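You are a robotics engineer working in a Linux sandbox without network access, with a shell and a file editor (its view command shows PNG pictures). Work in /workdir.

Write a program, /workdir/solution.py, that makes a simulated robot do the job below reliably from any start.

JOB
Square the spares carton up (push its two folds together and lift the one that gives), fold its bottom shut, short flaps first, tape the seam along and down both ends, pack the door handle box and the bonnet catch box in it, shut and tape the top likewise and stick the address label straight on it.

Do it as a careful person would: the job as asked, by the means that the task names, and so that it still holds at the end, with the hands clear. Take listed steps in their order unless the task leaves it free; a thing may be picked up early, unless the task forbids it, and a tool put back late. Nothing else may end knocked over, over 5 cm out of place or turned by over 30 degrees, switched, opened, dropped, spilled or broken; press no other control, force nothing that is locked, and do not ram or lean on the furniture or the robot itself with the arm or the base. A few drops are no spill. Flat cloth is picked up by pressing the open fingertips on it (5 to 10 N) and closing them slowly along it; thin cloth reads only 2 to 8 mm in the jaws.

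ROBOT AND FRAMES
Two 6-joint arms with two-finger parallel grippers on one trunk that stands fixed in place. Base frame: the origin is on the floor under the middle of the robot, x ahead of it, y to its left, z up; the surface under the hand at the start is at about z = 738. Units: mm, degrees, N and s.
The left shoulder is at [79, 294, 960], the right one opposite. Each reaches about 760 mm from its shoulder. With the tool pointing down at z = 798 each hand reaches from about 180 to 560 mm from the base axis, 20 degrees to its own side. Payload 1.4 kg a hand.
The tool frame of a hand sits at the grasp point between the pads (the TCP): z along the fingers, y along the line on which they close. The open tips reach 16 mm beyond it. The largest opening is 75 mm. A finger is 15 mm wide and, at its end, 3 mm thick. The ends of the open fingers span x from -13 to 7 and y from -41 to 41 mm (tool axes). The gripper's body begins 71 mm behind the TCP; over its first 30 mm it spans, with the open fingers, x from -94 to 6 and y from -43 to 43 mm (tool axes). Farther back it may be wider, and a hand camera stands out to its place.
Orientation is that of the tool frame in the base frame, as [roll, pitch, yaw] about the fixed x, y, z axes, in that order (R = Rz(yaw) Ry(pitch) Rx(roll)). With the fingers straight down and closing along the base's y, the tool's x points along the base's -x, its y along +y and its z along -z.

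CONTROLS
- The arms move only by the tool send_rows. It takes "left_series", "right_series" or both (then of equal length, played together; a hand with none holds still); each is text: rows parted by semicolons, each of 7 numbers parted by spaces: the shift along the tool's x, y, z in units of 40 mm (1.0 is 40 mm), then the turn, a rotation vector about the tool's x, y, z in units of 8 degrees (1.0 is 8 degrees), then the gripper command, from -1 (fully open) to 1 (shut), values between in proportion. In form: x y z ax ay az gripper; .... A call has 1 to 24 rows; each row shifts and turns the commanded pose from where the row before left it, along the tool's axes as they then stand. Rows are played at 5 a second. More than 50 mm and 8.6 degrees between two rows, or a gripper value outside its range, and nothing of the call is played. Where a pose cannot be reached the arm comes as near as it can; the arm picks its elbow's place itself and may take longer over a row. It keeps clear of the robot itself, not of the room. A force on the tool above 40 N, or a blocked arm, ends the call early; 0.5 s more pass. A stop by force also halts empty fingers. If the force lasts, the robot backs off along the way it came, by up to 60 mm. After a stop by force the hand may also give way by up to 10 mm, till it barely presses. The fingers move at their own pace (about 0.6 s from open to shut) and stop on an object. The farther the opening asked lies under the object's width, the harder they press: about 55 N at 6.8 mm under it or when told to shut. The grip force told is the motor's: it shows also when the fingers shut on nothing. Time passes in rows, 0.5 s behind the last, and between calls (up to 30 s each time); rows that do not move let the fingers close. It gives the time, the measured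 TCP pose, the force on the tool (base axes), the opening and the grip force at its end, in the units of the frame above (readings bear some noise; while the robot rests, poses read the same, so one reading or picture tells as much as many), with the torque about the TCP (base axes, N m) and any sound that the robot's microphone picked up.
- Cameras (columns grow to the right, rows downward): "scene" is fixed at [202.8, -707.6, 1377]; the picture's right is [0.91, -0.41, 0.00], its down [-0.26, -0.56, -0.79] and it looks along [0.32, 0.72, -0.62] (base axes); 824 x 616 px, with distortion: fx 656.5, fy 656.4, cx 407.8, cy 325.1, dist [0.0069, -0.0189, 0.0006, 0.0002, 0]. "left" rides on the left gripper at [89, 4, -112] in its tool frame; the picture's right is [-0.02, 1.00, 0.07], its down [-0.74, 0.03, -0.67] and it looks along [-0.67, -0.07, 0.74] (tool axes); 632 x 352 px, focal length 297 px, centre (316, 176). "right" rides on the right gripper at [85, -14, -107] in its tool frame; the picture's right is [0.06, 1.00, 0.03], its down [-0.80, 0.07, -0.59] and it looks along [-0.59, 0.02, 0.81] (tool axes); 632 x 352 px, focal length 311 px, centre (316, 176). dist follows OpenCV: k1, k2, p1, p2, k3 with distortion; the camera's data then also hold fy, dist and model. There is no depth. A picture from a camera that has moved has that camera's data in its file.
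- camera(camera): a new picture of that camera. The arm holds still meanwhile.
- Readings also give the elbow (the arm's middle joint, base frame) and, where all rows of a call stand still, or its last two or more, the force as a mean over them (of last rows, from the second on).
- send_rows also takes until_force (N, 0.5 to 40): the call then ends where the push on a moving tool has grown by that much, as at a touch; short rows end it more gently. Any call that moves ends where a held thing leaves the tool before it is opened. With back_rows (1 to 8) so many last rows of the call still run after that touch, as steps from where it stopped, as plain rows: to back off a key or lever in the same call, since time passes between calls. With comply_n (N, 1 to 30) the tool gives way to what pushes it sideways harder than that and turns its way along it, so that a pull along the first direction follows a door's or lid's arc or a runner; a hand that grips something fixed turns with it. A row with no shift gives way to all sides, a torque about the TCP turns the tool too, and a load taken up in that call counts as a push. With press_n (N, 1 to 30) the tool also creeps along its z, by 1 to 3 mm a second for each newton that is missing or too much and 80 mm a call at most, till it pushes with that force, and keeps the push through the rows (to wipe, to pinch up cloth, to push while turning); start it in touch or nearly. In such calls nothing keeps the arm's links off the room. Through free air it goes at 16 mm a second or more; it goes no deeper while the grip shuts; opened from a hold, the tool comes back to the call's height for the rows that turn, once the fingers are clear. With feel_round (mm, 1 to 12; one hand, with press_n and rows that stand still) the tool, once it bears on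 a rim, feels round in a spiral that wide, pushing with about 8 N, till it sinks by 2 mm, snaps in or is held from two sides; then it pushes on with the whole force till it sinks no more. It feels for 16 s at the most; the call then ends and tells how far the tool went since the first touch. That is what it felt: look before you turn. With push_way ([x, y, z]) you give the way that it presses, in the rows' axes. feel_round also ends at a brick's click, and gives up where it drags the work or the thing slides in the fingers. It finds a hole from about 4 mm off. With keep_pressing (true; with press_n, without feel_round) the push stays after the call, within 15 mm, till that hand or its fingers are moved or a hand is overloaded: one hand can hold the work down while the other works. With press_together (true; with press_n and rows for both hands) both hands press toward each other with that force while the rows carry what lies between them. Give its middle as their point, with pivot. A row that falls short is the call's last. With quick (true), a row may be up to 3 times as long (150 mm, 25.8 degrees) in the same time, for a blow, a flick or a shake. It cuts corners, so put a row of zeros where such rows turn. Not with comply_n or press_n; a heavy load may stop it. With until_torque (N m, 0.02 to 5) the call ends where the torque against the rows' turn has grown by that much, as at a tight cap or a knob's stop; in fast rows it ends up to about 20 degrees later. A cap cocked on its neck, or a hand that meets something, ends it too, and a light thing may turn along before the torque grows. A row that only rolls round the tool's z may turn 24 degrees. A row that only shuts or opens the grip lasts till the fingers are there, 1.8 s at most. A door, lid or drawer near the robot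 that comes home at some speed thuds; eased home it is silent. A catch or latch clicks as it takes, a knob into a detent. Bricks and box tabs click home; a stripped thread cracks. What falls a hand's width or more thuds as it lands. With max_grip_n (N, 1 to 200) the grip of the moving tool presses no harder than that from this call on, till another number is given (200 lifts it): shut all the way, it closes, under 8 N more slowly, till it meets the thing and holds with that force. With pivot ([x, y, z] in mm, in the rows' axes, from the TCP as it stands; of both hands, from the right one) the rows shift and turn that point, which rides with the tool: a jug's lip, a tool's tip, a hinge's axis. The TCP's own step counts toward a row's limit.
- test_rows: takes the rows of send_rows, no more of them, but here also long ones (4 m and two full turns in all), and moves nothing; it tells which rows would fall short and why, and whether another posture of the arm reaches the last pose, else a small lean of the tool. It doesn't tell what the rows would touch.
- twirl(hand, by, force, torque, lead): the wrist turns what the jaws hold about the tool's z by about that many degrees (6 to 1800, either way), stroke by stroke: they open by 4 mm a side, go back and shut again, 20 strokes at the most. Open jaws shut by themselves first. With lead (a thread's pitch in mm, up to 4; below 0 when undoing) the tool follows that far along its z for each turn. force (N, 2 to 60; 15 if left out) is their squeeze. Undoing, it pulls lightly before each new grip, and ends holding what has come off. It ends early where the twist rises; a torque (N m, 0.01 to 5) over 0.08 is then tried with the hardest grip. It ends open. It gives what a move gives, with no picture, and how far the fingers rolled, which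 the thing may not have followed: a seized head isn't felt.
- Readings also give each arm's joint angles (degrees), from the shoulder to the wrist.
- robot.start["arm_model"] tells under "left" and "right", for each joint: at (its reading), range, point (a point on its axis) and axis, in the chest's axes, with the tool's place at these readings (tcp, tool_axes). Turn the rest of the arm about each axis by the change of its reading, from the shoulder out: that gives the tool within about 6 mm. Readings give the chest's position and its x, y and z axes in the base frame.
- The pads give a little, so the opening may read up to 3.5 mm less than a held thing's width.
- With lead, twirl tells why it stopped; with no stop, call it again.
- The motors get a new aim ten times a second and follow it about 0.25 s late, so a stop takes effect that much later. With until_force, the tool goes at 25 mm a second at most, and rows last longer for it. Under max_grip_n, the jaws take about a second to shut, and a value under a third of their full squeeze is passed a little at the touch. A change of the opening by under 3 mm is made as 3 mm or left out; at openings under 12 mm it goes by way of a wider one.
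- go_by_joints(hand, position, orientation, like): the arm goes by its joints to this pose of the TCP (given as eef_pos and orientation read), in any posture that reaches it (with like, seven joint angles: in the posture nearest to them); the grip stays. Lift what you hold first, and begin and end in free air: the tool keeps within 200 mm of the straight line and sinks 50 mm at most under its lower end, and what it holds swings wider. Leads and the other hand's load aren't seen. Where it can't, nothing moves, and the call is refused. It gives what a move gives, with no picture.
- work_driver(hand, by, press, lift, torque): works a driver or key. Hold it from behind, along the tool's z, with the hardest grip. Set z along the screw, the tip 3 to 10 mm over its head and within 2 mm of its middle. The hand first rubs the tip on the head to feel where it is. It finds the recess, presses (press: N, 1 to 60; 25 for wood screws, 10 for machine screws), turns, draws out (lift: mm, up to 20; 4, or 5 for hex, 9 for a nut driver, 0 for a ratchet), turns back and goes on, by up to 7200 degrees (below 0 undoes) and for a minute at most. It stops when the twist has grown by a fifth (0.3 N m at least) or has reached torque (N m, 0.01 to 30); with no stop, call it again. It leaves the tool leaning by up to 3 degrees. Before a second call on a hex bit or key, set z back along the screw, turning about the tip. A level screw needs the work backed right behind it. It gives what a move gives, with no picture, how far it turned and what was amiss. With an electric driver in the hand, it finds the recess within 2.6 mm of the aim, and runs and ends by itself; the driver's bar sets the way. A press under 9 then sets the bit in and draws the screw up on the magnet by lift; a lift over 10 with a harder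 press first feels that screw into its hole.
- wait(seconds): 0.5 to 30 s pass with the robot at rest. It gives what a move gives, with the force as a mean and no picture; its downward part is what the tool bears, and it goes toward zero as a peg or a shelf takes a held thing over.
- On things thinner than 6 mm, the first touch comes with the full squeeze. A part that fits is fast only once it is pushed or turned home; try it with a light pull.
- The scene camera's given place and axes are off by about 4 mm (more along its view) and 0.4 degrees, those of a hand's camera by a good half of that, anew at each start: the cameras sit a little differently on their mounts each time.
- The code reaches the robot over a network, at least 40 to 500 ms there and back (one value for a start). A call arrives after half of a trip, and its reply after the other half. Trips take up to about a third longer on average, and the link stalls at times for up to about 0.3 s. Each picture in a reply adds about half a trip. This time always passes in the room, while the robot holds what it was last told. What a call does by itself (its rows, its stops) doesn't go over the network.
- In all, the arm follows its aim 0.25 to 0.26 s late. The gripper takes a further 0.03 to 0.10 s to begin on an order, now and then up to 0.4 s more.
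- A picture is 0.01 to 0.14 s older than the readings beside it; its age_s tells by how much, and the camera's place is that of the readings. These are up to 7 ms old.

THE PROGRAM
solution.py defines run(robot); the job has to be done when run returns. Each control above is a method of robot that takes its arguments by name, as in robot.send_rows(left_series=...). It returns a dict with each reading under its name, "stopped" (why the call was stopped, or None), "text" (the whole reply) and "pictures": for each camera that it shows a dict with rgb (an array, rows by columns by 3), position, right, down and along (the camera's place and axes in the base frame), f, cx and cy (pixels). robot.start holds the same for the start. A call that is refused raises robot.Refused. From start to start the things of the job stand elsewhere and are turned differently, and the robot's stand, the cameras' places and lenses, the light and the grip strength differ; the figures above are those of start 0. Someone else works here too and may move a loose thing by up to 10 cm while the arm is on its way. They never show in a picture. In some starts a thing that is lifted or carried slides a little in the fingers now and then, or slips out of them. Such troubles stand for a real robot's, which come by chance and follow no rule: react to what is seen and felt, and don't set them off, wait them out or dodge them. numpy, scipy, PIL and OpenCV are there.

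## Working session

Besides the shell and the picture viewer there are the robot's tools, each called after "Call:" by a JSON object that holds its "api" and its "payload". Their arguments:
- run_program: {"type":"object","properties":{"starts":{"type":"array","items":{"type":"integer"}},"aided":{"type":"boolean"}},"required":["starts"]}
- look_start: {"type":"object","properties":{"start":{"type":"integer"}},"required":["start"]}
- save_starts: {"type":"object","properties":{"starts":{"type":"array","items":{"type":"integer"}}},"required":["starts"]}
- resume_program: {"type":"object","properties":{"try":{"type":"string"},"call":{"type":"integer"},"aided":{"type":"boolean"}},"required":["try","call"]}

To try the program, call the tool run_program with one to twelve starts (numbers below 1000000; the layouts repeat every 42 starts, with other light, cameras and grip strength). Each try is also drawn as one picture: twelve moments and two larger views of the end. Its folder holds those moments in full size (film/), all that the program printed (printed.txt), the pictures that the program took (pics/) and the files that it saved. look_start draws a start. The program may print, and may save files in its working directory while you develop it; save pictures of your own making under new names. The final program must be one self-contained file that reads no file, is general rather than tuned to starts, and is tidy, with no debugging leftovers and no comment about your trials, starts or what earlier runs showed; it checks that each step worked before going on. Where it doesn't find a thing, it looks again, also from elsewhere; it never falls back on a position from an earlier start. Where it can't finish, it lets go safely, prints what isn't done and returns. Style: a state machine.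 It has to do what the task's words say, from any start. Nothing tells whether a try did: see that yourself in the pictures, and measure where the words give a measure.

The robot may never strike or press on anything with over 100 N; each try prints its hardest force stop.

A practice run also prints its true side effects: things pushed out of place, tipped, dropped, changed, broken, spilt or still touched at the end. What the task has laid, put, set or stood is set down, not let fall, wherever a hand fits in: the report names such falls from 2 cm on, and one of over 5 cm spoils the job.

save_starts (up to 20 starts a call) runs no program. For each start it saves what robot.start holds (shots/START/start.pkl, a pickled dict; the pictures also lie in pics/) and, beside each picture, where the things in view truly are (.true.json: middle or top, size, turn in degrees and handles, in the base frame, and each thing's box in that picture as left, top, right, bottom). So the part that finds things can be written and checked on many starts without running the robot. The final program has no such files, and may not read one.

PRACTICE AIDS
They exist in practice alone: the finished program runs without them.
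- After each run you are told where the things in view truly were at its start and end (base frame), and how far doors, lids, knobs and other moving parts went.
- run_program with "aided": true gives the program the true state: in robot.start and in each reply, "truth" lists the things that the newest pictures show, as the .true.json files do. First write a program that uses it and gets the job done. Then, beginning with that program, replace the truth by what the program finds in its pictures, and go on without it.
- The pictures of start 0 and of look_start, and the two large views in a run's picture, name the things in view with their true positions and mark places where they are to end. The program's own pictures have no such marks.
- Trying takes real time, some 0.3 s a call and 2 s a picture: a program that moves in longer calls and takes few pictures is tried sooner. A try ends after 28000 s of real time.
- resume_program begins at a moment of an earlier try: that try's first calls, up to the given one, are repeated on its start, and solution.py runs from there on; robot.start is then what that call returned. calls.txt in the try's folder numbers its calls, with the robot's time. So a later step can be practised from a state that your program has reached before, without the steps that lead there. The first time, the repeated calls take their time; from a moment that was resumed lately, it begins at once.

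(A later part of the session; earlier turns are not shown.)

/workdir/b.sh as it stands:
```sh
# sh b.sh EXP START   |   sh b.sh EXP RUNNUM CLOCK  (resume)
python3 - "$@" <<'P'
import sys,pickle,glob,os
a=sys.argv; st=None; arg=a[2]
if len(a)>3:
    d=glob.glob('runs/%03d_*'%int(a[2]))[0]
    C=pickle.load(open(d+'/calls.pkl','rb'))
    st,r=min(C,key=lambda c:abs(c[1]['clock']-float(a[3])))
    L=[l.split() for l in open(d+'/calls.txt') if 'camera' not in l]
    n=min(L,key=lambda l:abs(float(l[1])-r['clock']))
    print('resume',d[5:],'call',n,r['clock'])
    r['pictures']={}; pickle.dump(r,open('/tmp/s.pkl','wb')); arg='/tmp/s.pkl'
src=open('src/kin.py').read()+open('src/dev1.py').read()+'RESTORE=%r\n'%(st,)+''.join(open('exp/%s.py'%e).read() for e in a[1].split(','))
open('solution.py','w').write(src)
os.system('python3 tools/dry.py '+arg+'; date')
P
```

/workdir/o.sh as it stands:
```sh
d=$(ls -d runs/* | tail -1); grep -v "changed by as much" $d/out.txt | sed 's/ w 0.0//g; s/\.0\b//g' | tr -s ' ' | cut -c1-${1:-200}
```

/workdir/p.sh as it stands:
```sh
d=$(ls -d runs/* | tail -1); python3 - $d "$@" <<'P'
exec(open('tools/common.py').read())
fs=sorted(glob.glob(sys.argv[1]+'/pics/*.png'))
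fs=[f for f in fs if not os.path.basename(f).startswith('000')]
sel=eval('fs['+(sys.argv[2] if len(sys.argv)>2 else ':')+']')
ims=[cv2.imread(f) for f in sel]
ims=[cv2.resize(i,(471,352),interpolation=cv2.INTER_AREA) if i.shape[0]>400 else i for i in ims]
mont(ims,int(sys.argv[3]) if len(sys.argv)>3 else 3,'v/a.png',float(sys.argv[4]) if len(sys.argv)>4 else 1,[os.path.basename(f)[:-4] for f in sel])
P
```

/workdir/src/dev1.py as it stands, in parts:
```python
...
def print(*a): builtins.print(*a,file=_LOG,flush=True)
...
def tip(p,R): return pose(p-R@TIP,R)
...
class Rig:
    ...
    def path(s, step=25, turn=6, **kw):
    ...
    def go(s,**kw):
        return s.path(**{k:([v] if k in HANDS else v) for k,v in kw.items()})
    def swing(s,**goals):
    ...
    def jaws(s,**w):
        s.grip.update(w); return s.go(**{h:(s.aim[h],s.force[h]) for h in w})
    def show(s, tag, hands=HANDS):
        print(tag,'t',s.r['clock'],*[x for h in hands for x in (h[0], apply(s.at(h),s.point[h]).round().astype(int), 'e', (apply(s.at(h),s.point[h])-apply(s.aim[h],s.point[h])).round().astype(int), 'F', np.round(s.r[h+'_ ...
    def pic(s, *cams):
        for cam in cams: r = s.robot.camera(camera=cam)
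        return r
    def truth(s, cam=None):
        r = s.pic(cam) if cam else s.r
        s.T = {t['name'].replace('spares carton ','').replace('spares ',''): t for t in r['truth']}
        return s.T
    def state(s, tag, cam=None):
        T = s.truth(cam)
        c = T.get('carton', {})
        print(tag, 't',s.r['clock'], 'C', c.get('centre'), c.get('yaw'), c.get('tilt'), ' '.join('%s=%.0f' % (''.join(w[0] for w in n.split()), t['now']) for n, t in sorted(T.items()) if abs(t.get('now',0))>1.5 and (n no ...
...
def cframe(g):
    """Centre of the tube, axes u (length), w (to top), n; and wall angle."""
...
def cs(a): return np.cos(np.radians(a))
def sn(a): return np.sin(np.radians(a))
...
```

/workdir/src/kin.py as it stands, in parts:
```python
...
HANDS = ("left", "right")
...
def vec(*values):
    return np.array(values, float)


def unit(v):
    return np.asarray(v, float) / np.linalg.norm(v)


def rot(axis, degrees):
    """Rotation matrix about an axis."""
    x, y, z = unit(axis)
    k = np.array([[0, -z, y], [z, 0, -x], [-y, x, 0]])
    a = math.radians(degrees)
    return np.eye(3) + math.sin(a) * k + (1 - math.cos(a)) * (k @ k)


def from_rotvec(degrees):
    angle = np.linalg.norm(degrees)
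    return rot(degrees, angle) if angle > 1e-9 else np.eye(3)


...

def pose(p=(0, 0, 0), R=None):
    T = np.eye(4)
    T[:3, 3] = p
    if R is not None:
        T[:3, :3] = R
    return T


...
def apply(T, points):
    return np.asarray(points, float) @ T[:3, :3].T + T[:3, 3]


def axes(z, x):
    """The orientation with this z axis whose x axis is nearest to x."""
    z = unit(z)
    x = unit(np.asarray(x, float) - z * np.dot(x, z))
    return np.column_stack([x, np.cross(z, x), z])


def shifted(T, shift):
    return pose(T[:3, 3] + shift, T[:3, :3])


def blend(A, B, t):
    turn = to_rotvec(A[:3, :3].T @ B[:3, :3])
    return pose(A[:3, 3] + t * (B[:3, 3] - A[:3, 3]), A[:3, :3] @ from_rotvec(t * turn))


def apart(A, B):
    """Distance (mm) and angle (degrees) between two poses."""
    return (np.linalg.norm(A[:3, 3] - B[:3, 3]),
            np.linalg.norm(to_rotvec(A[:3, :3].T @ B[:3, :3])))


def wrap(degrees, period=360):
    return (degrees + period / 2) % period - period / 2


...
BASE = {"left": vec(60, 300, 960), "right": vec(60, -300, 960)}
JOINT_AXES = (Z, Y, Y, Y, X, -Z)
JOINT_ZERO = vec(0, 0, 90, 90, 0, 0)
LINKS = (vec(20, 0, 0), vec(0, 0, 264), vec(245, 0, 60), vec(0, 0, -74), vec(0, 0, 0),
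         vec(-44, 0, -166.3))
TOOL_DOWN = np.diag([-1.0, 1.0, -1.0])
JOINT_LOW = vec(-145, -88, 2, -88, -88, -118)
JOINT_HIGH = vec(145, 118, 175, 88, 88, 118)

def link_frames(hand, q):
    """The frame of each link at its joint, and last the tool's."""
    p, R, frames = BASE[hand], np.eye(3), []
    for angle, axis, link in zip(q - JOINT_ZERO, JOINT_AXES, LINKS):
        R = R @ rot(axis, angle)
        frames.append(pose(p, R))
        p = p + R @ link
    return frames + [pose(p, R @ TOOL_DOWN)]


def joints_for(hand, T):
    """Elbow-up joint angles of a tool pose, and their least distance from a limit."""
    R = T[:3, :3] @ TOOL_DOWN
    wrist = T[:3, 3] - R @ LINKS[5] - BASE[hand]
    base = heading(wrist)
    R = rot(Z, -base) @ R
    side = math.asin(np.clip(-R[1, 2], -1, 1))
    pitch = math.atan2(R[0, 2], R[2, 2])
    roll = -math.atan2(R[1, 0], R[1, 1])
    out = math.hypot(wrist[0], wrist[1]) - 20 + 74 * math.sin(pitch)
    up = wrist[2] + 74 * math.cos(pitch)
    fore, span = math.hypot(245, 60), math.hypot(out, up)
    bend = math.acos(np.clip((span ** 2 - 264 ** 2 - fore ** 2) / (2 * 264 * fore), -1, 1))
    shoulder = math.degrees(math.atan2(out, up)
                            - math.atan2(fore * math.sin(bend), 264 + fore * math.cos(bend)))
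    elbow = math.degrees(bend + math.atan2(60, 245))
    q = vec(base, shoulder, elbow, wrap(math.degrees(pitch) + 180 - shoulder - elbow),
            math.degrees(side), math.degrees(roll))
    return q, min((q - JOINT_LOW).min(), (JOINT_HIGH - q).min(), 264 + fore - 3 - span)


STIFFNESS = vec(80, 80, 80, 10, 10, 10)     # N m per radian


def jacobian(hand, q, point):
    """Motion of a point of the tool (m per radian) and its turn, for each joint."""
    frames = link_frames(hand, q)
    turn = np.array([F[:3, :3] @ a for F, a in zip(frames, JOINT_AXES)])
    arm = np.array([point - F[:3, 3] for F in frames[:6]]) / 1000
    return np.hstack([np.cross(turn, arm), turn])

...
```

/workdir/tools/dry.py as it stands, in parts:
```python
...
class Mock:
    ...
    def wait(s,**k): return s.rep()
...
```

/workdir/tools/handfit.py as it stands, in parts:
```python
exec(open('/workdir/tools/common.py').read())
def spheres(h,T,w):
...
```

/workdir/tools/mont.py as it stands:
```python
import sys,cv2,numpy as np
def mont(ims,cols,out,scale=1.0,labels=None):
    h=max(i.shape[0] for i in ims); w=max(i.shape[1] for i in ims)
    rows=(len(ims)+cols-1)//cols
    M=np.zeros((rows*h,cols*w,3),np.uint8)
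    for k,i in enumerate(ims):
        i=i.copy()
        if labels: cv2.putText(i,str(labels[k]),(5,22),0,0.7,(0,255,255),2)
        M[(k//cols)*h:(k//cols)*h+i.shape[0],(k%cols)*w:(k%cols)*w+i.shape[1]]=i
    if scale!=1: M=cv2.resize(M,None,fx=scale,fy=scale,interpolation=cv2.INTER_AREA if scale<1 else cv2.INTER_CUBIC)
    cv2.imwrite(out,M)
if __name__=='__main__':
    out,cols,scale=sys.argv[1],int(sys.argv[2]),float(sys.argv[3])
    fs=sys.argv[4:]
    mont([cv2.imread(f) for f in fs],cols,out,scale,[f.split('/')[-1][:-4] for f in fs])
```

View /workdir/v/a.png

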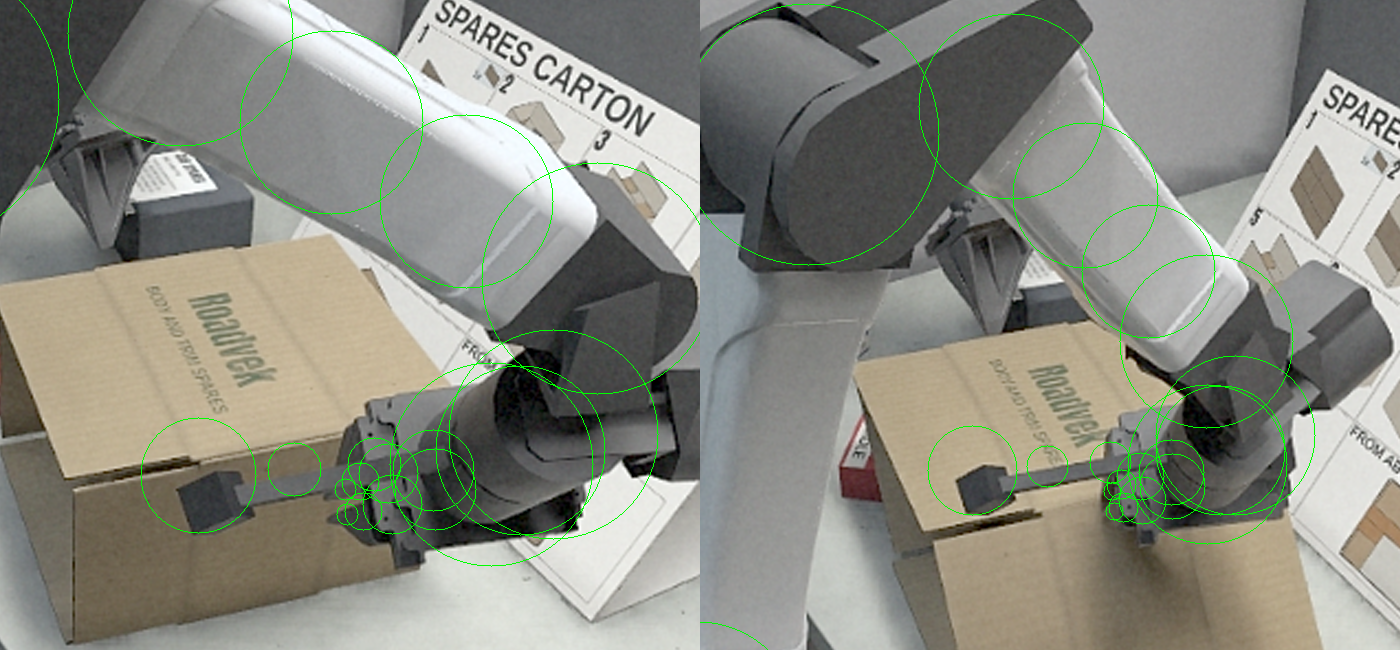

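```bash
cd /workdir && cp src/kin.py src/kin0.py && python3 - <<'P'
s=open('src/kin.py').read()
a=s.index('def link_frames')
s=s[:a]+'''def link_frames(hand, q):
    """The frame of each link at its joint, and last the tool's, for one posture or many."""
    q = np.asarray(q, float) - JOINT_ZERO
    p, R, frames = BASE[hand], np.eye(3), []
    for i, (axis, link) in enumerate(zip(JOINT_AXES, LINKS)):
        R = R @ rot(axis, q[..., i])
        frames.append(pose(p, R))
        p = p + R @ link
    return frames + [pose(p, R @ TOOL_DOWN)]


def joints_for(hand, T):
    """Elbow-up joint angles of tool poses, and their least distance from a limit."""
    R = T[..., :3, :3] @ TOOL_DOWN
    x, y, z = np.moveaxis(T[..., :3, 3] - R @ LINKS[5] - BASE[hand], -1, 0)
    base = np.arctan2(y, x)
    R = rot(Z, -np.degrees(base)) @ R
    side = np.arcsin(np.clip(-R[..., 1, 2], -1, 1))
    pitch = np.arctan2(R[..., 0, 2], R[..., 2, 2])
    roll = -np.arctan2(R[..., 1, 0], R[..., 1, 1])
    out, up = np.hypot(x, y) - 20 + 74 * np.sin(pitch), z + 74 * np.cos(pitch)
    fore, span = math.hypot(245, 60), np.hypot(out, up)
    bend = np.arccos(np.clip((span ** 2 - 264 ** 2 - fore ** 2) / (2 * 264 * fore), -1, 1))
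    shoulder = np.arctan2(out, up) - np.arctan2(fore * np.sin(bend), 264 + fore * np.cos(bend))
    elbow = bend + math.atan2(60, 245)
    q = wrap(np.degrees(np.stack([base, shoulder, elbow, pitch + np.pi - shoulder - elbow,
                                  side, roll], -1)))
    margin = np.minimum(q - JOINT_LOW, JOINT_HIGH - q).min(-1)
    return q, np.minimum(margin, 264 + fore - 3 - span)


STIFFNESS = vec(80, 80, 80, 10, 10, 10)     # N m per radian


def jacobian(hand, q, point):
    """Motion of a point of the tool (m per radian) and its turn, for each joint."""
    frames = link_frames(hand, q)
    turn = np.array([F[:3, :3] @ a for F, a in zip(frames, JOINT_AXES)])
    arm = np.array([point - F[:3, 3] for F in frames[:6]]) / 1000
    return np.hstack([np.cross(turn, arm), turn])


# ---------------------------------------------------------------- clearance
# An arm is a set of balls (x, y, z, radius) on its links; the room is a set of blocks.

LINK_BALLS = {
    1: [(0, 0, 100, 40), (0, 0, 180, 40)],
    2: [(0, 0, 0, 50), (60, 0, 55, 40), (120, 0, 60, 32), (180, 0, 60, 32)],
    3: [(0, 0, 0, 44), (50, 0, -30, 30), (72, 0, -74, 40)],
    6: [(-44, 0, -166, 42), (-44, 0, -130, 38), (-68, 20, -90, 27), (-68, -20, -90, 27),
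        (-20, 20, -90, 27), (-20, -20, -90, 27), (20, 0, -115, 16), (55, 0, -115, 18),
        (93, 0, -117, 30)]}
FINGER_BALLS = np.array([(-30, 0, -55, 18), (-14, 2, -32, 13), (-6, 2, -12, 9), (-3, 1, 10, 5)])


def arm_balls(hand, q, opening, held=()):
    """The balls of an arm; the fingertips come last, after those of what it holds."""
    frames = link_frames(hand, q)
    fingers = np.repeat(FINGER_BALLS + vec(0, opening / 2, 0, 0), 2, 0)
    fingers[::2, 1] *= -1
    groups = list(LINK_BALLS.items()) + [(6, np.vstack([np.reshape(held, (-1, 4)), fingers]))]
    centres = np.concatenate([apply(frames[i], np.array(b)[:, :3]) for i, b in groups], -2)
    return centres, np.concatenate([np.array(b)[:, 3] for _, b in groups])


def block(frame, low, high):
    """A block that spans from low to high in a frame."""
    low, high = vec(*low), vec(*high)
    return frame @ pose((low + high) / 2), np.abs(high - low) / 2


def gaps_to_blocks(balls, blocks):
    centres, radii = balls
    gap = np.full(centres.shape[:-1], 999.0)
    for frame, half in blocks:
        beyond = np.abs((centres - frame[:3, 3]) @ frame[:3, :3]) - half
        gap = np.minimum(gap, np.linalg.norm(np.maximum(beyond, 0), axis=-1)
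                         + np.minimum(beyond.max(-1), 0))
    return gap - radii


def gap_between(a, b):
    distance = np.linalg.norm(a[0][..., :, None, :] - b[0][..., None, :, :], axis=-1)
    return (distance - a[1][:, None] - b[1]).min((-1, -2))
'''
s=s.replace('''    a = math.radians(degrees)
    return np.eye(3) + math.sin(a) * k + (1 - math.cos(a)) * (k @ k)''','''    a = np.radians(degrees)[..., None, None]
    return np.eye(3) + np.sin(a) * k + (1 - np.cos(a)) * (k @ k)''')
s=s.replace('''def pose(p=(0, 0, 0), R=None):
    T = np.eye(4)
    T[:3, 3] = p
    if R is not None:
        T[:3, :3] = R
    return T''','''def pose(p=(0, 0, 0), R=np.eye(3)):
    T = np.zeros(np.broadcast_shapes(np.shape(p)[:-1], R.shape[:-2]) + (4, 4))
    T[..., :3, :3], T[..., :3, 3], T[..., 3, 3] = R, p, 1
    return T''')
s=s.replace('''    return np.asarray(points, float) @ T[:3, :3].T + T[:3, 3]''','''    shift = T[..., None, :3, 3] if T.ndim > 2 and np.ndim(points) > 1 else T[..., :3, 3]
    return np.asarray(points, float) @ np.swapaxes(T[..., :3, :3], -1, -2) + shift''')
open('src/kin.py','w').write(s)
P
cat >> src/dev1.py <<'E'
ORIENT=Rotation.random(12000,random_state=1).as_matrix()
def room(g):
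    return [block(np.eye(4),(-500,-1500,0),(1500,1500,738)),block(np.eye(4),(-200,-420,800),(125,420,900)),
            block(pose((675,-136,738),rot(Z,-93)),(-210,-40,0),(210,97,265)),block(pose((675,-136,738),rot(Z,-93)),(-210,-97,0),(210,97,80))]
def tube(F,lo=-127,hi=127): return block(F,(-108.4,lo,-78.4),(108.4,hi,78.4))
def search(h,ways,w=0,ok=None,other=None,skip=4,held=(),extra=None,O=None):
    """ways: [(tip position, world rotation applied to the orientation, blocks)]"""
    O=ORIENT if O is None else O
    if ok is not None: O=O[ok(O)]
    def score(O):
        M=[];C=[]
        for p,Rw,B in ways:
            q,m=joints_for(h,tip(p,Rw@O)); b=arm_balls(h,q,w,held)
            c=gaps_to_blocks(b,B)[:,:-skip]; c[:,-(8-skip):]*=1.6; c=c.min(-1)
            if other is not None: c=np.minimum(c,gap_between(b,other)-15)
            M.append(m); C.append(c)
        m,c=np.min(M,0),np.min(C,0)
        return np.minimum(m,c)+0.1*np.minimum(m,30)+0.1*np.minimum(c,30)+(extra(O) if extra else 0),m,c
    for sp in (8,3,0):
        s,m,c=score(O); i=s.argmax(); best=O[i]; res=(m[i],c[i])
        O=Rotation.from_rotvec(np.random.RandomState(0).randn(200,3)*sp*(np.arange(200)>0)[:,None],degrees=True).as_matrix()@best
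        if ok is not None: O=O[ok(O)]
    print('search',h,'margin %.0f clear %.0f'%res,'z',best[:,2],'x',best[:,0])
    return best
def balls(g,h): return arm_balls(h,joints_for(h,g.aim[h])[0],g.grip[h])
def travel(g,h,T,B,held=(),need=8):
    o=balls(g,HANDS[h=='left']); a=joints_for(h,g.aim[h])[0]; b,m=joints_for(h,T); assert m>0,(h,b,m)
    t=np.linspace(0,1,16)[:,None]
    def clear(q):
        x=arm_balls(h,q,g.grip[h],held); return np.minimum(gaps_to_blocks(x,B).min(-1),gap_between(x,o)-15)
    need=min(need,clear(a)-1,clear(b)-1)
    if clear(a+(b-a)*np.linspace(0,1,40)[:,None]).min()<need:
        rs=np.random.RandomState(0); V=np.clip(a+(b-a)*rs.rand(400,1)+rs.randn(400,6)*rs.uniform(5,40,(400,1)),JOINT_LOW+vec(5,5,35,5,5,5),JOINT_HIGH-5)
        V=V[np.abs(joints_for(h,link_frames(h,V)[-1])[0]-V).max(-1)<1]
        V=V[np.argsort(np.linalg.norm(V-a,axis=1)+np.linalg.norm(V-b,axis=1))]
        for v in V:
            if clear(np.vstack([a+(v-a)*t,v+(b-v)*t])).min()>=need: break
        else: raise RuntimeError('no way')
        g.swing(**{h:link_frames(h,v)[-1]})
    g.swing(**{h:T})
E
cat > exp/e10.py <<'E'

def carry(g,E,lift,f=5,gapw=0,span=(-127,127)):
    F,th=cframe(g); S={'left':-1,'right':1}
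    if F[1,0]>0: S={'left':1,'right':-1}
    Fs=[F]+[shifted(blend(F,E,t),Z*lift*l) for t,l in ((0,.6),(.25,1),(.5,1),(.75,.9),(1,.4))]+[E]
    def at(h,A,gap): return apply(A,vec(S[h]*(108.4+gap),0,0))
    def Rw(A): return A[:3,:3]@F[:3,:3].T
    R={}
    for h in HANDS:
        g.grip[h]=gapw; n=-F[:3,0]*S[h]
        R[h]=search(h,[(at(h,A,3),Rw(A),room(g)+[tube(A,*span)]) for A in Fs[::2]]+[(at(h,A,30),Rw(A),room(g)) for A in (F,E)],gapw,ok=lambda O:(O[:,:,2]@n>0.6)&(abs(O[:,:,1]@n)<(0.07 if gapw else 1)))
    def both(A,gap,f=0): return {h:(tip(at(h,A,gap),Rw(A)@R[h]),-A[:3,0]*S[h]*f) for h in HANDS}
    for h in HANDS: travel(g,h,both(F,30)[h][0],room(g)+[tube(F,*span)])
    W=[both(F,3),both(F,3,f)]; g.path(**{h:[x[h] for x in W] for h in HANDS},step=8); g.show('press'); g.state('press')
    W=[both(A,3,f) for A in Fs[1:-1]]
    g.path(**{h:[x[h] for x in W] for h in HANDS},step=15,turn=5); g.show('turned'); g.state('turned','scene'); print(apart(cframe(g)[0],Fs[-2]))
    W=[both(E,3,f),both(E,3,0),both(E,30,0)]
    g.path(**{h:[x[h] for x in W] for h in HANDS},step=6); g.state('free'); print(apart(cframe(g)[0],E))
def main(g):
    g.truth('scene')
    carry(g,pose((400,-190,738+127),axes(-X,-Y)@rot(X,0)) if axes(-X,-Y)[2,1]<0 else pose((400,-190,738+127),axes(X,-Y)),50)
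    g.r=g.robot.wait(seconds=5); g.state('end','scene')
E
sed -i 's/    print(.dry ok.,m.n,.calls.)/    print("dry ok",m.n,"calls"); print("".join(l for l in open("out.txt") if l.startswith(("search","#"))))/' tools/dry.py
time sh b.sh e10 16 38
```

```text
    carry(g,pose((400,-190,738+127),axes(-X,-Y)@rot(X,0)) if axes(-X,-Y)[2,1]<0 else pose((400,-190,738+127),axes(X,-Y)),50)
    ~~~~~^^^^^^^^^^^^^^^^^^^^^^^^^^^^^^^^^^^^^^^^^^^^^^^^^^^^^^^^^^^^^^^^^^^^^^^^^^^^^^^^^^^^^^^^^^^^^^^^^^^^^^^^^^^^^^^^^^^
  File "/workdir/solution.py", line 350, in carry
    W=[both(F,3),both(F,3,f)]; g.path(**{h:[x[h] for x in W] for h in HANDS},step=8); g.show('press'); g.state('press')
                               ~~~~~~^^^^^^^^^^^^^^^^^^^^^^^^^^^^^^^^^^^^^^^^^^^^^^^
  File "/workdir/solution.py", line 223, in path
    out[h].append((link_frames(h,s.command(h,T,F))[-1],T,F))
                                 ~~~~~~~~~^^^^^^^
  File "/workdir/solution.py", line 205, in command
    q,m=joints_for(h,T); assert m>-0.5,(h,T[:3,3],q,m)
                                ^^^^^^
AssertionError: ('right', array([ 359.1, -257.9,  820.1]), array([-25.7,  48.7, 157.2, -88.5,  65.4,  62.9]), np.float64(-0.512320847605821))

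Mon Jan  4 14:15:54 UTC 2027
resume 016_start13 call ['15', '38.0', 's', 'send_rows'] 38.0
real	0m0.842s
user	0m0.900s
sys	0m0.079s
```

```bash
cd /workdir && cat /tmp/out.txt; cat > /tmp/t.py <<'P'
exec(open('/workdir/tools/common.py').read())
os.chdir('/tmp'); exec(open('/workdir/src/dev1.py').read())
import builtins
res=[]
def print(*a): res.append(a)
B=room(None)[:2]
for yaw in (-90,-110,-70):
  for c in ((400,-120),(450,-120),(400,-200),(450,-200),(400,0),(450,0),(500,-200)):
    F=pose(c+(816,),rot(Z,yaw)); out=[]
    for dx in (0,-50):
      E=pose((c[0]+dx,c[1],865),rot(Z,yaw)@rot(X,-90))
      Fs=[F]+[shifted(blend(F,E,t),Z*50*l) for t,l in ((.25,1),(.75,.9))]+[E]
      for h,s in (('left',-1),('right',1)):
        n=-F[:3,0]*s
        search(h,[(apply(A,vec(s*111.4,0,0)),A[:3,:3]@F[:3,:3].T,B+[tube(A)]) for A in Fs],ok=lambda O:O[:,:,2]@n>0.3); out.append(res[-1][2][7:].replace('clear ',''))
    builtins.print(yaw,c,out)
P
python3 /tmp/t.py
```

```text
search left margin 34 clear 34 z [ 0.4 -0.8 -0.3] x [-0.9 -0.2 -0.4]
search right margin -8 clear 33 z [ 0.7  0.7 -0.2] x [-0.7  0.7 -0. ]
-90 (400, -120) ['27 39', '14 35', '31 42', '18 32']
-90 (450, -120) ['27 37', '12 16', '31 34', '15 34']
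-90 (400, -200) ['31 32', '11 13', '35 37', '14 14']
-90 (450, -200) ['28 28', '6 17', '35 34', '10 19']
-90 (400, 0) ['23 55', '22 56', '26 55', '26 33']
-90 (450, 0) ['22 50', '22 28', '26 53', '26 35']
-90 (500, -200) ['25 26', '2 8', '27 29', '8 15']
-110 (400, -120) ['19 40', '21 29', '23 31', '21 38']
-110 (450, -120) ['15 21', '23 56', '22 23', '24 44']
-110 (400, -200) ['22 40', '18 31', '28 43', '19 27']
-110 (450, -200) ['18 24', '17 45', '26 33', '18 32']
-110 (400, 0) ['8 32', '19 36', '15 32', '22 38']
-110 (450, 0) ['1 30', '25 45', '12 22', '26 41']
-110 (500, -200) ['6 7', '17 42', '17 29', '18 33']
-70 (400, -120) ['31 31', '5 6', '31 31', '9 13']
-70 (450, -120) ['35 36', '-0 -0', '35 36', '6 6']
-70 (400, -200) ['32 33', '3 4', '34 35', '7 6']
-70 (450, -200) ['35 36', '-2 -2', '34 34', '4 4']
-70 (400, 0) ['20 41', '8 21', '22 36', '15 30']
-70 (450, 0) ['24 33', '3 23', '26 29', '11 25']
-70 (500, -200) ['35 35', '-7 -5', '34 35', '-1 -2']
```

```bash
cd /workdir && python3 - <<'P'
s=open('exp/e10.py').read()
a=s.index('    carry(g,pose((400,-190'); b=s.index('    g.r=g.robot.wait')
s=s[:a]+"    carry(g,pose((370,-130,865),rot(Z,-108)@rot(X,-90)),45)\n"+s[b:]
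s=s.replace('@n>0.6','@n>0.5')
open('exp/e10.py','w').write(s)
P
sh b.sh e10 16 38
```

```text
dry ok 10 calls
search left margin 19 clear 40 z [ 0.1 -1.  -0.1] x [-1.  -0.1 -0.1]
search right margin 20 clear 35 z [ 0.6  0.7 -0.3] x [-0.7  0.7  0.3]

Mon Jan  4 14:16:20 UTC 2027
resume 016_start13 call ['15', '38.0', 's', 'send_rows'] 38.0
```

Call:
{"api": "resume_program", "payload": {"try": "016_start13", "call": 15, "aided": true}}

```text
start 13: the program ran to its end; ended at 60 s after 10 calls; force stops 0; side effects: parcel back is still touched; parcel left is still touched; picture: runs/017_start13/film.png
truly, at the start (base frame, mm): spares carton middle [394.0, -155.0, 740.0], turned -100.0 degrees; door handle box middle [347.0, 103.0, 755.0], turned -130.0 degrees; spares carton inside top [350.0, -148.0, 817.0], turned -100.0 degrees; bonnet catch box middle [358.0, 258.0, 756.0], turned 29.0 degrees; address label middle [545.0, 205.0, 814.0], turned -101.0 degrees; spares carton left bottom flap middle [316.0, -111.0, 747.0], turned to 0.0 degrees (shut 90.0, open 0.0); spares carton front bottom flap middle [307.0, -140.0, 740.0], turned to 0.0 degrees (shut 90.0, open 0.0); label feeder middle [571.0, 199.0, 776.0], turned -101.0 degrees; spares carton left wall middle [399.0, -126.0, 747.0], turned to 2.0 degrees (shut 90.0, open 0.0); spares carton back bottom flap middle [281.0, -288.0, 749.0], turned to 0.0 degrees (shut 90.0, open 0.0); spares carton right bottom flap middle [280.0, -318.0, 743.0], turned to -0.0 degrees (shut 90.0, open 0.0); spares carton back wall middle [368.0, -303.0, 749.0], turned to 178.0 degrees (shut 90.0, open 0.0); spares carton left top flap middle [483.0, -140.0, 747.0], turned to 0.0 degrees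 (shut 90.0, open 0.0); spares carton front top flap middle [482.0, -171.0, 740.0], turned to 0.0 degrees (shut 90.0, open 0.0); spares carton right wall middle [363.0, -333.0, 743.0], turned to 2.0 degrees (shut 90.0, open 0.0); spares carton back top flap middle [456.0, -318.0, 749.0], turned to 0.0 degrees (shut 90.0, open 0.0)
truly, at the end (base frame, mm): spares carton middle [364.0, -85.0, 740.0], turned -109.0 degrees; door handle box middle [347.0, 103.0, 755.0], turned -130.0 degrees; bonnet catch box middle [358.0, 258.0, 756.0], turned 29.0 degrees; address label middle [545.0, 205.0, 814.0], turned -101.0 degrees; spares carton right wall middle [327.0, -192.0, 817.0], turned to 85.5 degrees (shut 90.0, open 0.0); spares carton left wall middle [397.0, 10.0, 817.0], turned to 85.5 degrees (shut 90.0, open 0.0); spares carton left top flap middle [478.0, -17.0, 817.0], turned to 0.0 degrees (shut 90.0, open 0.0); spares carton right top flap middle [408.0, -219.0, 817.0], turned to -0.0 degrees (shut 90.0, open 0.0); spares carton back wall middle [361.0, -96.0, 893.0], turned to 94.5 degrees (shut 90.0, open 0.0); spares carton back top flap middle [444.0, -125.0, 893.0], turned to 0.1 degrees (shut 90.0, open 0.0); spares carton right bottom flap middle [247.0, -164.0, 817.0], turned to 0.0 degrees (shut 90.0, open 0.0); spares carton left bottom flap middle [317.0, 38.0, 817.0], turned to 0.0 degrees (shut 90.0, open 0.0); spares carton back bottom flap middle [277.0, -67.0, 893.0], turned to 0.2 degrees (shut 90.0, open 0.0); spares carton front top flap middle [448.0, -114.0, 741.0], turned to 1.1 degrees (shut 90.0, open 0.0); spares carton front bottom flap middle [280.0, -56.0, 741.0], turned to 1.1 degrees (shut 90.0, open 0.0); label feeder middle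 [571.0, 199.0, 776.0], turned -101.0 degrees
truly, parts that move: spares carton left bottom flap turns from 90 (shut) to 0 (open) degrees: 0 at the start, 0 to 0 on the way, 0 at the end; spares carton front bottom flap turns from 90 (shut) to 0 (open) degrees: 0 at the start, 0 to 1.1 on the way, 1.1 at the end; spares carton left wall turns from 90 (shut) to 0 (open) degrees: 2 at the start, 2 to 135 on the way, 85.5 at the end; spares carton back bottom flap turns from 90 (shut) to 0 (open) degrees: 0 at the start, 0 to 0.2 on the way, 0.2 at the end; spares carton right bottom flap turns from 90 (shut) to 0 (open) degrees: -0 at the start, -0 to -0 on the way, 0 at the end; spares carton back wall turns from 90 (shut) to 0 (open) degrees: 178 at the start, 45 to 178 on the way, 94.5 at the end; spares carton left top flap turns from 90 (shut) to 0 (open) degrees: 0 at the start, 0 to 0 on the way, 0 at the end; spares carton front top flap turns from 90 (shut) to 0 (open) degrees: 0 at the start, 0 to 1.1 on the way, 1.1 at the end
```

```bash
cd /workdir && sh o.sh; sh p.sh
```

```text
search left margin 19 clear 40 z [ 0.1 -1. -0.1] x [-1. -0.1 -0.1]
search right margin 20 clear 35 z [ 0.6 0.7 -0.3] x [-0.7 0.7 0.3]
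press t 45.5 l [429 -13 818] e [0 0 0] F [2 7 1] r [ 378 -231 818] e [ 1 -1 1] F [-2 -7 2]
press t 45.5 C [407, -113, 740] -103 0 lw=86
turned t 50.6 l [402 -32 896] e [-3 -8 13] F [2 2 1] r [ 337 -230 885] e [2 6 2] F [ 0 -2 0]
turned t 50.6 C [365, -84, 755] -109 8 lw=67
(np.float64(62.01352712010224), np.float64(90.19302751554847))
free t 53.6 C [364, -85, 740] -109 0 lw=86
(np.float64(62.57190203500528), np.float64(90.00788512830496))
end t 59.2 C [364, -85, 740] -109 0 lw=86
```

View /workdir/v/a.png

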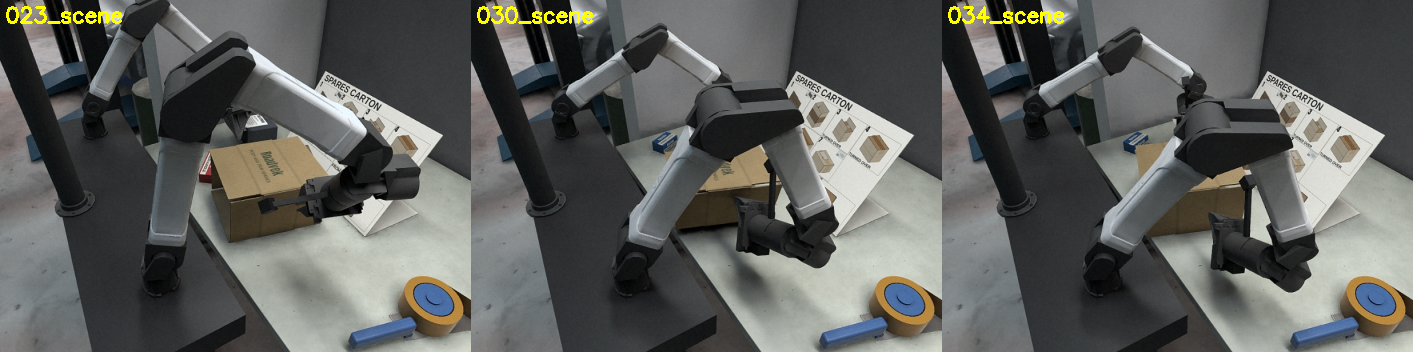

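```bash
cd /workdir
cat > exp/e11.py <<'E'

def stand(g,E,h='left',b=25,ga=35,u0=-15):
    F,th=cframe(g)
    def grip(b,bp=None,back=0):
        d=vec(0,-cs(b),sn(b)); m=vec(0,sn(b),cs(b)); bp=b if bp is None else bp
        z=-d*cs(ga)+X*sn(ga)
        return pose(vec(u0,-50.6,76.7)+48*vec(0,-cs(bp),sn(bp))-z*back,axes(z,np.cross(m,z)*sg))
    def way(): return [shifted(blend(F,E,t),Z*l)@grip(bb) for t,l,bb in ((0,0,b),(.15,35,b),(.3,55,b),(.5,60,20),(.75,50,15),(1,25,10),(1,0,0))]
    M={}
    for sg in (1,-1): M[sg]=joints_for(h,np.array(way()+[F@grip(b,8,60)]))[1].min()
    print('#',M); sg=max(M,key=M.get)
    g.grip[h]=60
    travel(g,h,F@grip(b,8,70),room(g)+[tube(F)]); g.pic(h)
    g.go(**{h:F@grip(b,8)},step=12); g.state('in')
    g.grip[h]=25; g.go(**{h:F@grip(b,18)}); g.grip[h]=0; g.go(**{h:F@grip(b)}); g.jaws(**{h:0}); g.state('grip',h); print(g.r[h+'_width'])
    for T in way()[1:]:
        g.go(**{h:T},step=15,turn=5); g.state(''); g.show('',[h])
    g.pic('scene')
    g.jaws(**{h:50}); g.state('open'); g.go(**{h:E@grip(0,0,70)},step=12); g.state('free',h); print(cframe(g)[0])
def main(g):
    g.truth('scene')
    g.swing(right=pose((330,-480,1000),rot(Z,-20)@TOOL_DOWN))
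    stand(g,pose((380,-130,865),rot(Z,-120)@rot(X,-90)))
    g.r=g.robot.wait(seconds=5); g.state('end','scene')
E
sh b.sh e11 16 38
```

```text
    g.go(**{h:T},step=15,turn=5); g.state(''); g.show('',[h])
    ~~~~^^^^^^^^^^^^^^^^^^^^^^^^
  File "/workdir/solution.py", line 229, in go
    return s.path(**{k:([v] if k in HANDS else v) for k,v in kw.items()})
           ~~~~~~^^^^^^^^^^^^^^^^^^^^^^^^^^^^^^^^^^^^^^^^^^^^^^^^^^^^^^^^
  File "/workdir/solution.py", line 223, in path
    out[h].append((link_frames(h,s.command(h,T,F))[-1],T,F))
                                 ~~~~~~~~~^^^^^^^
  File "/workdir/solution.py", line 205, in command
    q,m=joints_for(h,T); assert m>-0.5,(h,T[:3,3],q,m)
                                ^^^^^^
AssertionError: ('left', array([ 421.1, -134.2, 1029.3]), array([ -38.3,   60.9,   13.8,   86.4,  -28.7, -104.1]), np.float64(-10.393245040843794))

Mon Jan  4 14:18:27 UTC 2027
resume 016_start13 call ['15', '38.0', 's', 'send_rows'] 38.0
```

```bash
cd /workdir && sed -i 's/(.15,35,b),(.3,55,b),(.5,60,20),(.75,50,15),(1,25,10)/(.15,25,b),(.3,42,b),(.5,48,15),(.75,38,8),(1,12,3)/; s/pose((380,-130,865),rot(Z,-120)/pose((330,-90,865),rot(Z,-120)/' exp/e11.py && sh b.sh e11 16 38
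```

```text
    g.go(**{h:T},step=15,turn=5); g.state(''); g.show('',[h])
    ~~~~^^^^^^^^^^^^^^^^^^^^^^^^
  File "/workdir/solution.py", line 229, in go
    return s.path(**{k:([v] if k in HANDS else v) for k,v in kw.items()})
           ~~~~~~^^^^^^^^^^^^^^^^^^^^^^^^^^^^^^^^^^^^^^^^^^^^^^^^^^^^^^^^
  File "/workdir/solution.py", line 223, in path
    out[h].append((link_frames(h,s.command(h,T,F))[-1],T,F))
                                 ~~~~~~~~~^^^^^^^
  File "/workdir/solution.py", line 205, in command
    q,m=joints_for(h,T); assert m>-0.5,(h,T[:3,3],q,m)
                                ^^^^^^
AssertionError: ('left', array([ 401.6, -114.1,  985.3]), array([-36.6,  65.9,  13.8,  93.9, -33.7, -99. ]), np.float64(-5.922725075645474))

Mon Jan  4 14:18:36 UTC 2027
resume 016_start13 call ['15', '38.0', 's', 'send_rows'] 38.0
```

```bash
cd /workdir && sed -i 's/pose((330,-90,865),rot(Z,-120)/pose((370,-110,865),rot(Z,-75)/' exp/e11.py && sh b.sh e11 16 38
```

```text
dry ok 23 calls
# {1: np.float64(15.566563071858297), -1: np.float64(-28.489197327230784)}

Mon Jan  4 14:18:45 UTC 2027
resume 016_start13 call ['15', '38.0', 's', 'send_rows'] 38.0
```

Call:
{"api": "resume_program", "payload": {"try": "016_start13", "call": 15, "aided": true}}

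```text
start 13: the program ran to its end; ended at 71 s after 23 calls; force stops 0; side effects: none; picture: runs/018_start13/film.png
truly, at the start (base frame, mm): spares carton middle [394.0, -155.0, 740.0], turned -100.0 degrees; door handle box middle [347.0, 103.0, 755.0], turned -130.0 degrees; spares carton inside top [350.0, -148.0, 817.0], turned -100.0 degrees; bonnet catch box middle [358.0, 258.0, 756.0], turned 29.0 degrees; address label middle [545.0, 205.0, 814.0], turned -101.0 degrees; spares carton left bottom flap middle [316.0, -111.0, 747.0], turned to 0.0 degrees (shut 90.0, open 0.0); spares carton front bottom flap middle [307.0, -140.0, 740.0], turned to 0.0 degrees (shut 90.0, open 0.0); label feeder middle [571.0, 199.0, 776.0], turned -101.0 degrees; spares carton left wall middle [399.0, -126.0, 747.0], turned to 2.0 degrees (shut 90.0, open 0.0); spares carton back bottom flap middle [281.0, -288.0, 749.0], turned to 0.0 degrees (shut 90.0, open 0.0); spares carton right bottom flap middle [280.0, -318.0, 743.0], turned to -0.0 degrees (shut 90.0, open 0.0); spares carton back wall middle [368.0, -303.0, 749.0], turned to 178.0 degrees (shut 90.0, open 0.0); spares carton left top flap middle [483.0, -140.0, 747.0], turned to 0.0 degrees (shut 90.0, open 0.0); spares carton front top flap middle [482.0, -171.0, 740.0], turned to 0.0 degrees (shut 90.0, open 0.0); spares carton right wall middle [363.0, -333.0, 743.0], turned to 2.0 degrees (shut 90.0, open 0.0); spares carton back top flap middle [456.0, -318.0, 749.0], turned to 0.0 degrees (shut 90.0, open 0.0)
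truly, at the end (base frame, mm): spares carton middle [301.0, -120.0, 865.0], turned -70.0 degrees; address label middle [545.0, 205.0, 814.0], turned -101.0 degrees; spares carton back bottom flap middle [455.0, -94.0, 954.0], turned to -5.0 degrees (shut 90.0, open 0.0); spares carton left bottom flap middle [341.0, -7.0, 950.0], turned to -0.0 degrees (shut 90.0, open 0.0); spares carton back wall middle [452.0, -95.0, 865.0], turned to 100.8 degrees (shut 90.0, open 0.0); spares carton front bottom flap middle [301.0, -120.0, 954.0], turned to 0.8 degrees (shut 90.0, open 0.0); spares carton left wall middle [341.0, -7.0, 865.0], turned to 79.2 degrees (shut 90.0, open 0.0); spares carton right bottom flap middle [412.0, -208.0, 950.0], turned to 0.0 degrees (shut 90.0, open 0.0); spares carton right wall middle [412.0, -208.0, 865.0], turned to 79.2 degrees (shut 90.0, open 0.0); spares carton back top flap middle [452.0, -95.0, 776.0], turned to 0.1 degrees (shut 90.0, open 0.0); spares carton front top flap middle [302.0, -120.0, 776.0], turned to 1.5 degrees (shut 90.0, open 0.0); spares carton right top flap middle [412.0, -208.0, 780.0], turned to -0.0 degrees (shut 90.0, open 0.0); blue tape gun middle [487.0, -555.0, 767.0], turned -15.0 degrees; leaflet middle [674.0, -136.0, 871.0], turned -93.0 degrees; label feeder middle [571.0, 199.0, 776.0], turned -101.0 degrees
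truly, parts that move: spares carton left bottom flap turns from 90 (shut) to 0 (open) degrees: 0 at the start, 0 to 0 on the way, -0 at the end; spares carton front bottom flap turns from 90 (shut) to 0 (open) degrees: 0 at the start, 0 to 0.9 on the way, 0.8 at the end; spares carton left wall turns from 90 (shut) to 0 (open) degrees: 2 at the start, 2 to 85.7 on the way, 79.2 at the end; spares carton back bottom flap turns from 90 (shut) to 0 (open) degrees: 0 at the start, -20.6 to 1.5 on the way, -5 at the end; spares carton right bottom flap turns from 90 (shut) to 0 (open) degrees: -0 at the start, -0 to -0 on the way, 0 at the end; spares carton back wall turns from 90 (shut) to 0 (open) degrees: 178 at the start, 94.3 to 178 on the way, 100.8 at the end; spares carton left top flap turns from 90 (shut) to 0 (open) degrees: 0 at the start, 0 to 0 on the way, -0 at the end; spares carton front top flap turns from 90 (shut) to 0 (open) degrees: 0 at the start, 0 to 5.7 on the way, 1.5 at the end
```

```bash
cd /workdir && sh o.sh; sh p.sh 1:
```

```text
# {1: np.float64(15.566563071858297), -1: np.float64(-28.489197327230784)}
in t 49.3 C [405, -117, 740] -103 0 bw=94 rw=86
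grip t 52.7 C [401, -115, 746] -102 4 bbf=-19 bw=98 ftf=4 rw=82
3.4
 t 54.3 C [381, -105, 773] -98 16 bbf=-21 bw=98 ftf=5 rw=82
 t 54.3 l [ 344 -104 969] e [ 4 -4 11] F [-1 0 0]
 t 55.5 C [349, -104, 810] -93 33 bbf=-18 bw=98 ftf=6 rw=82
 t 55.5 l [ 367 -103 1004] e [ 5 -1 12] F [0 0 1]
 t 56.7 C [336, -108, 834] -86 46 bbf=-14 bw=98 ftf=5 rw=82
 t 56.7 l [ 391 -100 1017] e [ 5 -1 7] F [ 0 1 -1]
 t 58.2 C [306, -117, 860] -78 69 bbf=-8 bw=97 ftf=3 rw=83
 t 58.2 l [ 421 -96 1004] e [ 2 -1 2] F [-1 2 -1]
 t 59.6 C [299, -124, 869] -71 88 bbf=-7 bw=98 ftf=2 rw=82
 t 59.6 l [446 -89 966] e [ 1 -2 2] F [-1 1 -2]
 t 60.4 C [301, -121, 867] -70 90 bbf=-3 bw=101 ftf=2 rw=79
 t 60.4 l [447 -90 959] e [ 4 -3 7] F [1 1 0]
open t 62 C [301, -120, 865] -70 90 bbf=-5 lw=79
free t 63.8 C [301, -120, 865] -70 90 bbf=-5 lw=79
[[ 0.3 0. 0.9 376.4]
 [ -0.9 -0. 0.3 -107.7]
 [ 0. -1. -0. 865. ]
 [ 0. 0. 0. 1. ]]
end t 69.5 C [301, -120, 865] -70 90 bbf=-5 lw=79
```

View /workdir/v/a.png

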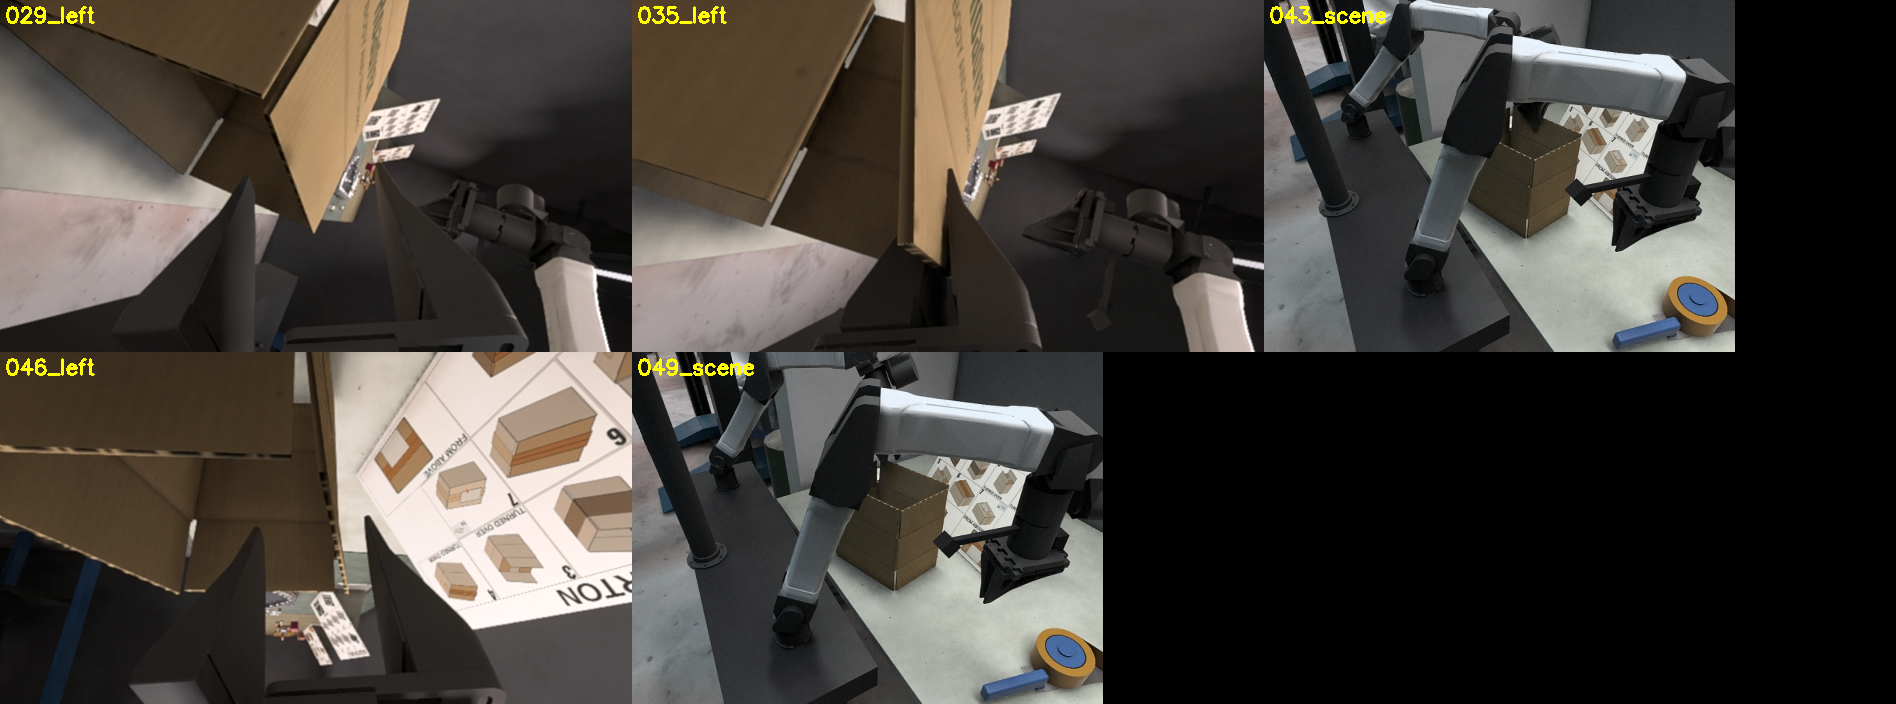

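```bash
cd /workdir
cat > exp/f0.py <<'E'

def rim(g):
    F,th=cframe(g); u=unit(F[:3,0]*vec(1,1,0))
    if u@vec(.7,-.7,0)<0: u=-u
    return pose(F[:3,3]+Z*50.6,axes(Z,u)),th
def body(B): return block(B,(-108.4,-78.4,-178),(108.4,78.4,3))
def longs(B): return [block(B,(-105,s*75,-100),(105,s*78.4,77)) for s in (1,-1)]
def shortw(B): return [block(B,(s*105,-75,-100),(s*108.4,75,0)) for s in (1,-1)]
def flap_point(B,d,a,rho=55,e=7,off=0):
    d=vec(*d,0); H=105 if d[0] else 75
    return apply(B,d*(H-rho*sn(a)+e*cs(a))+Z*(rho*cs(a)+e*sn(a)-(3.9 if d[0] else 0))+off*abs(np.cross(Z,d)))
def fold(g,D,angles,rho=55,offs={'left':0,'right':0}):
    B,th=rim(g); R={}
    short=D['left'][0]!=0
    for h in HANDS:
        g.grip[h]=0; d=vec(*D[h],0)
        half=block(B@pose(R=axes(Z,d)),(-300,-300,40),(12,300,400))
        O=room(g)+[half]+(longs(B)+shortw(B) if short else [body(B)])
        R[h]=search(h,[(flap_point(B,D[h],a,rho,off=offs[h]),np.eye(3),O) for a in (90,max(angles))]+[(flap_point(B,D[h],a,rho,off=offs[h]),np.eye(3),O+[block(B,(-108,-78,-100),(108,78,77))]) for a in (-20,0)],ok=lambda O:O[:,2,2]<-0.6)
    for h in HANDS: travel(g,h,tip(flap_point(B,D[h],-25,rho,off=offs[h]),R[h]),room(g)+[block(B,(-108,-78,-178),(108,78,77))])
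    for a in angles:
        g.go(**{h:tip(flap_point(B,D[h],a,rho,off=offs[h]),R[h]) for h in HANDS},step=8); g.state(a); g.show('   ')
        if a==max(angles): g.pic('left','scene')
    g.go(**{h:shifted(g.aim[h],Z*30+B[:3,:3]@vec(*D[h],0)*50) for h in HANDS},step=10); g.state('free','right')
E
cat > exp/e12.py <<'E'

def main(g):
    g.truth('scene')
    fold(g,{'left':(-1,0),'right':(1,0)},(0,25,50,75,95,115,135,150,110,80,50))
    g.r=g.robot.wait(seconds=20); g.state('20s')
    fold(g,{'left':(0,1),'right':(0,-1)},(0,25,50,75,90,105,120,90,60,30))
    g.r=g.robot.wait(seconds=20); g.state('20s','scene')
E
sh b.sh f0,e12 18 70
```

```text
    try: main(g)
         ~~~~^^^
  File "/workdir/solution.py", line 366, in main
    fold(g,{'left':(0,1),'right':(0,-1)},(0,25,50,75,90,105,120,90,60,30))
    ~~~~^^^^^^^^^^^^^^^^^^^^^^^^^^^^^^^^^^^^^^^^^^^^^^^^^^^^^^^^^^^^^^^^^^
  File "/workdir/solution.py", line 356, in fold
    for h in HANDS: travel(g,h,tip(flap_point(B,D[h],-25,rho,off=offs[h]),R[h]),room(g)+[block(B,(-108,-78,-178),(108,78,77))])
                    ~~~~~~^^^^^^^^^^^^^^^^^^^^^^^^^^^^^^^^^^^^^^^^^^^^^^^^^^^^^^^^^^^^^^^^^^^^^^^^^^^^^^^^^^^^^^^^^^^^^^^^^^^^^
  File "/workdir/solution.py", line 322, in travel
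    o=balls(g,HANDS[h=='left']); a=joints_for(h,g.aim[h])[0]; b,m=joints_for(h,T); assert m>0,(h,b,m)
                                                                                          ^^^
AssertionError: ('left', array([-24.2,  72.6,  13.8,  86.2, -52.3, -87.2]), np.float64(-3.517364873070278))

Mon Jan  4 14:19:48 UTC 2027
resume 018_start13 call ['38', '70.8', 's', 'wait'] 70.8
```

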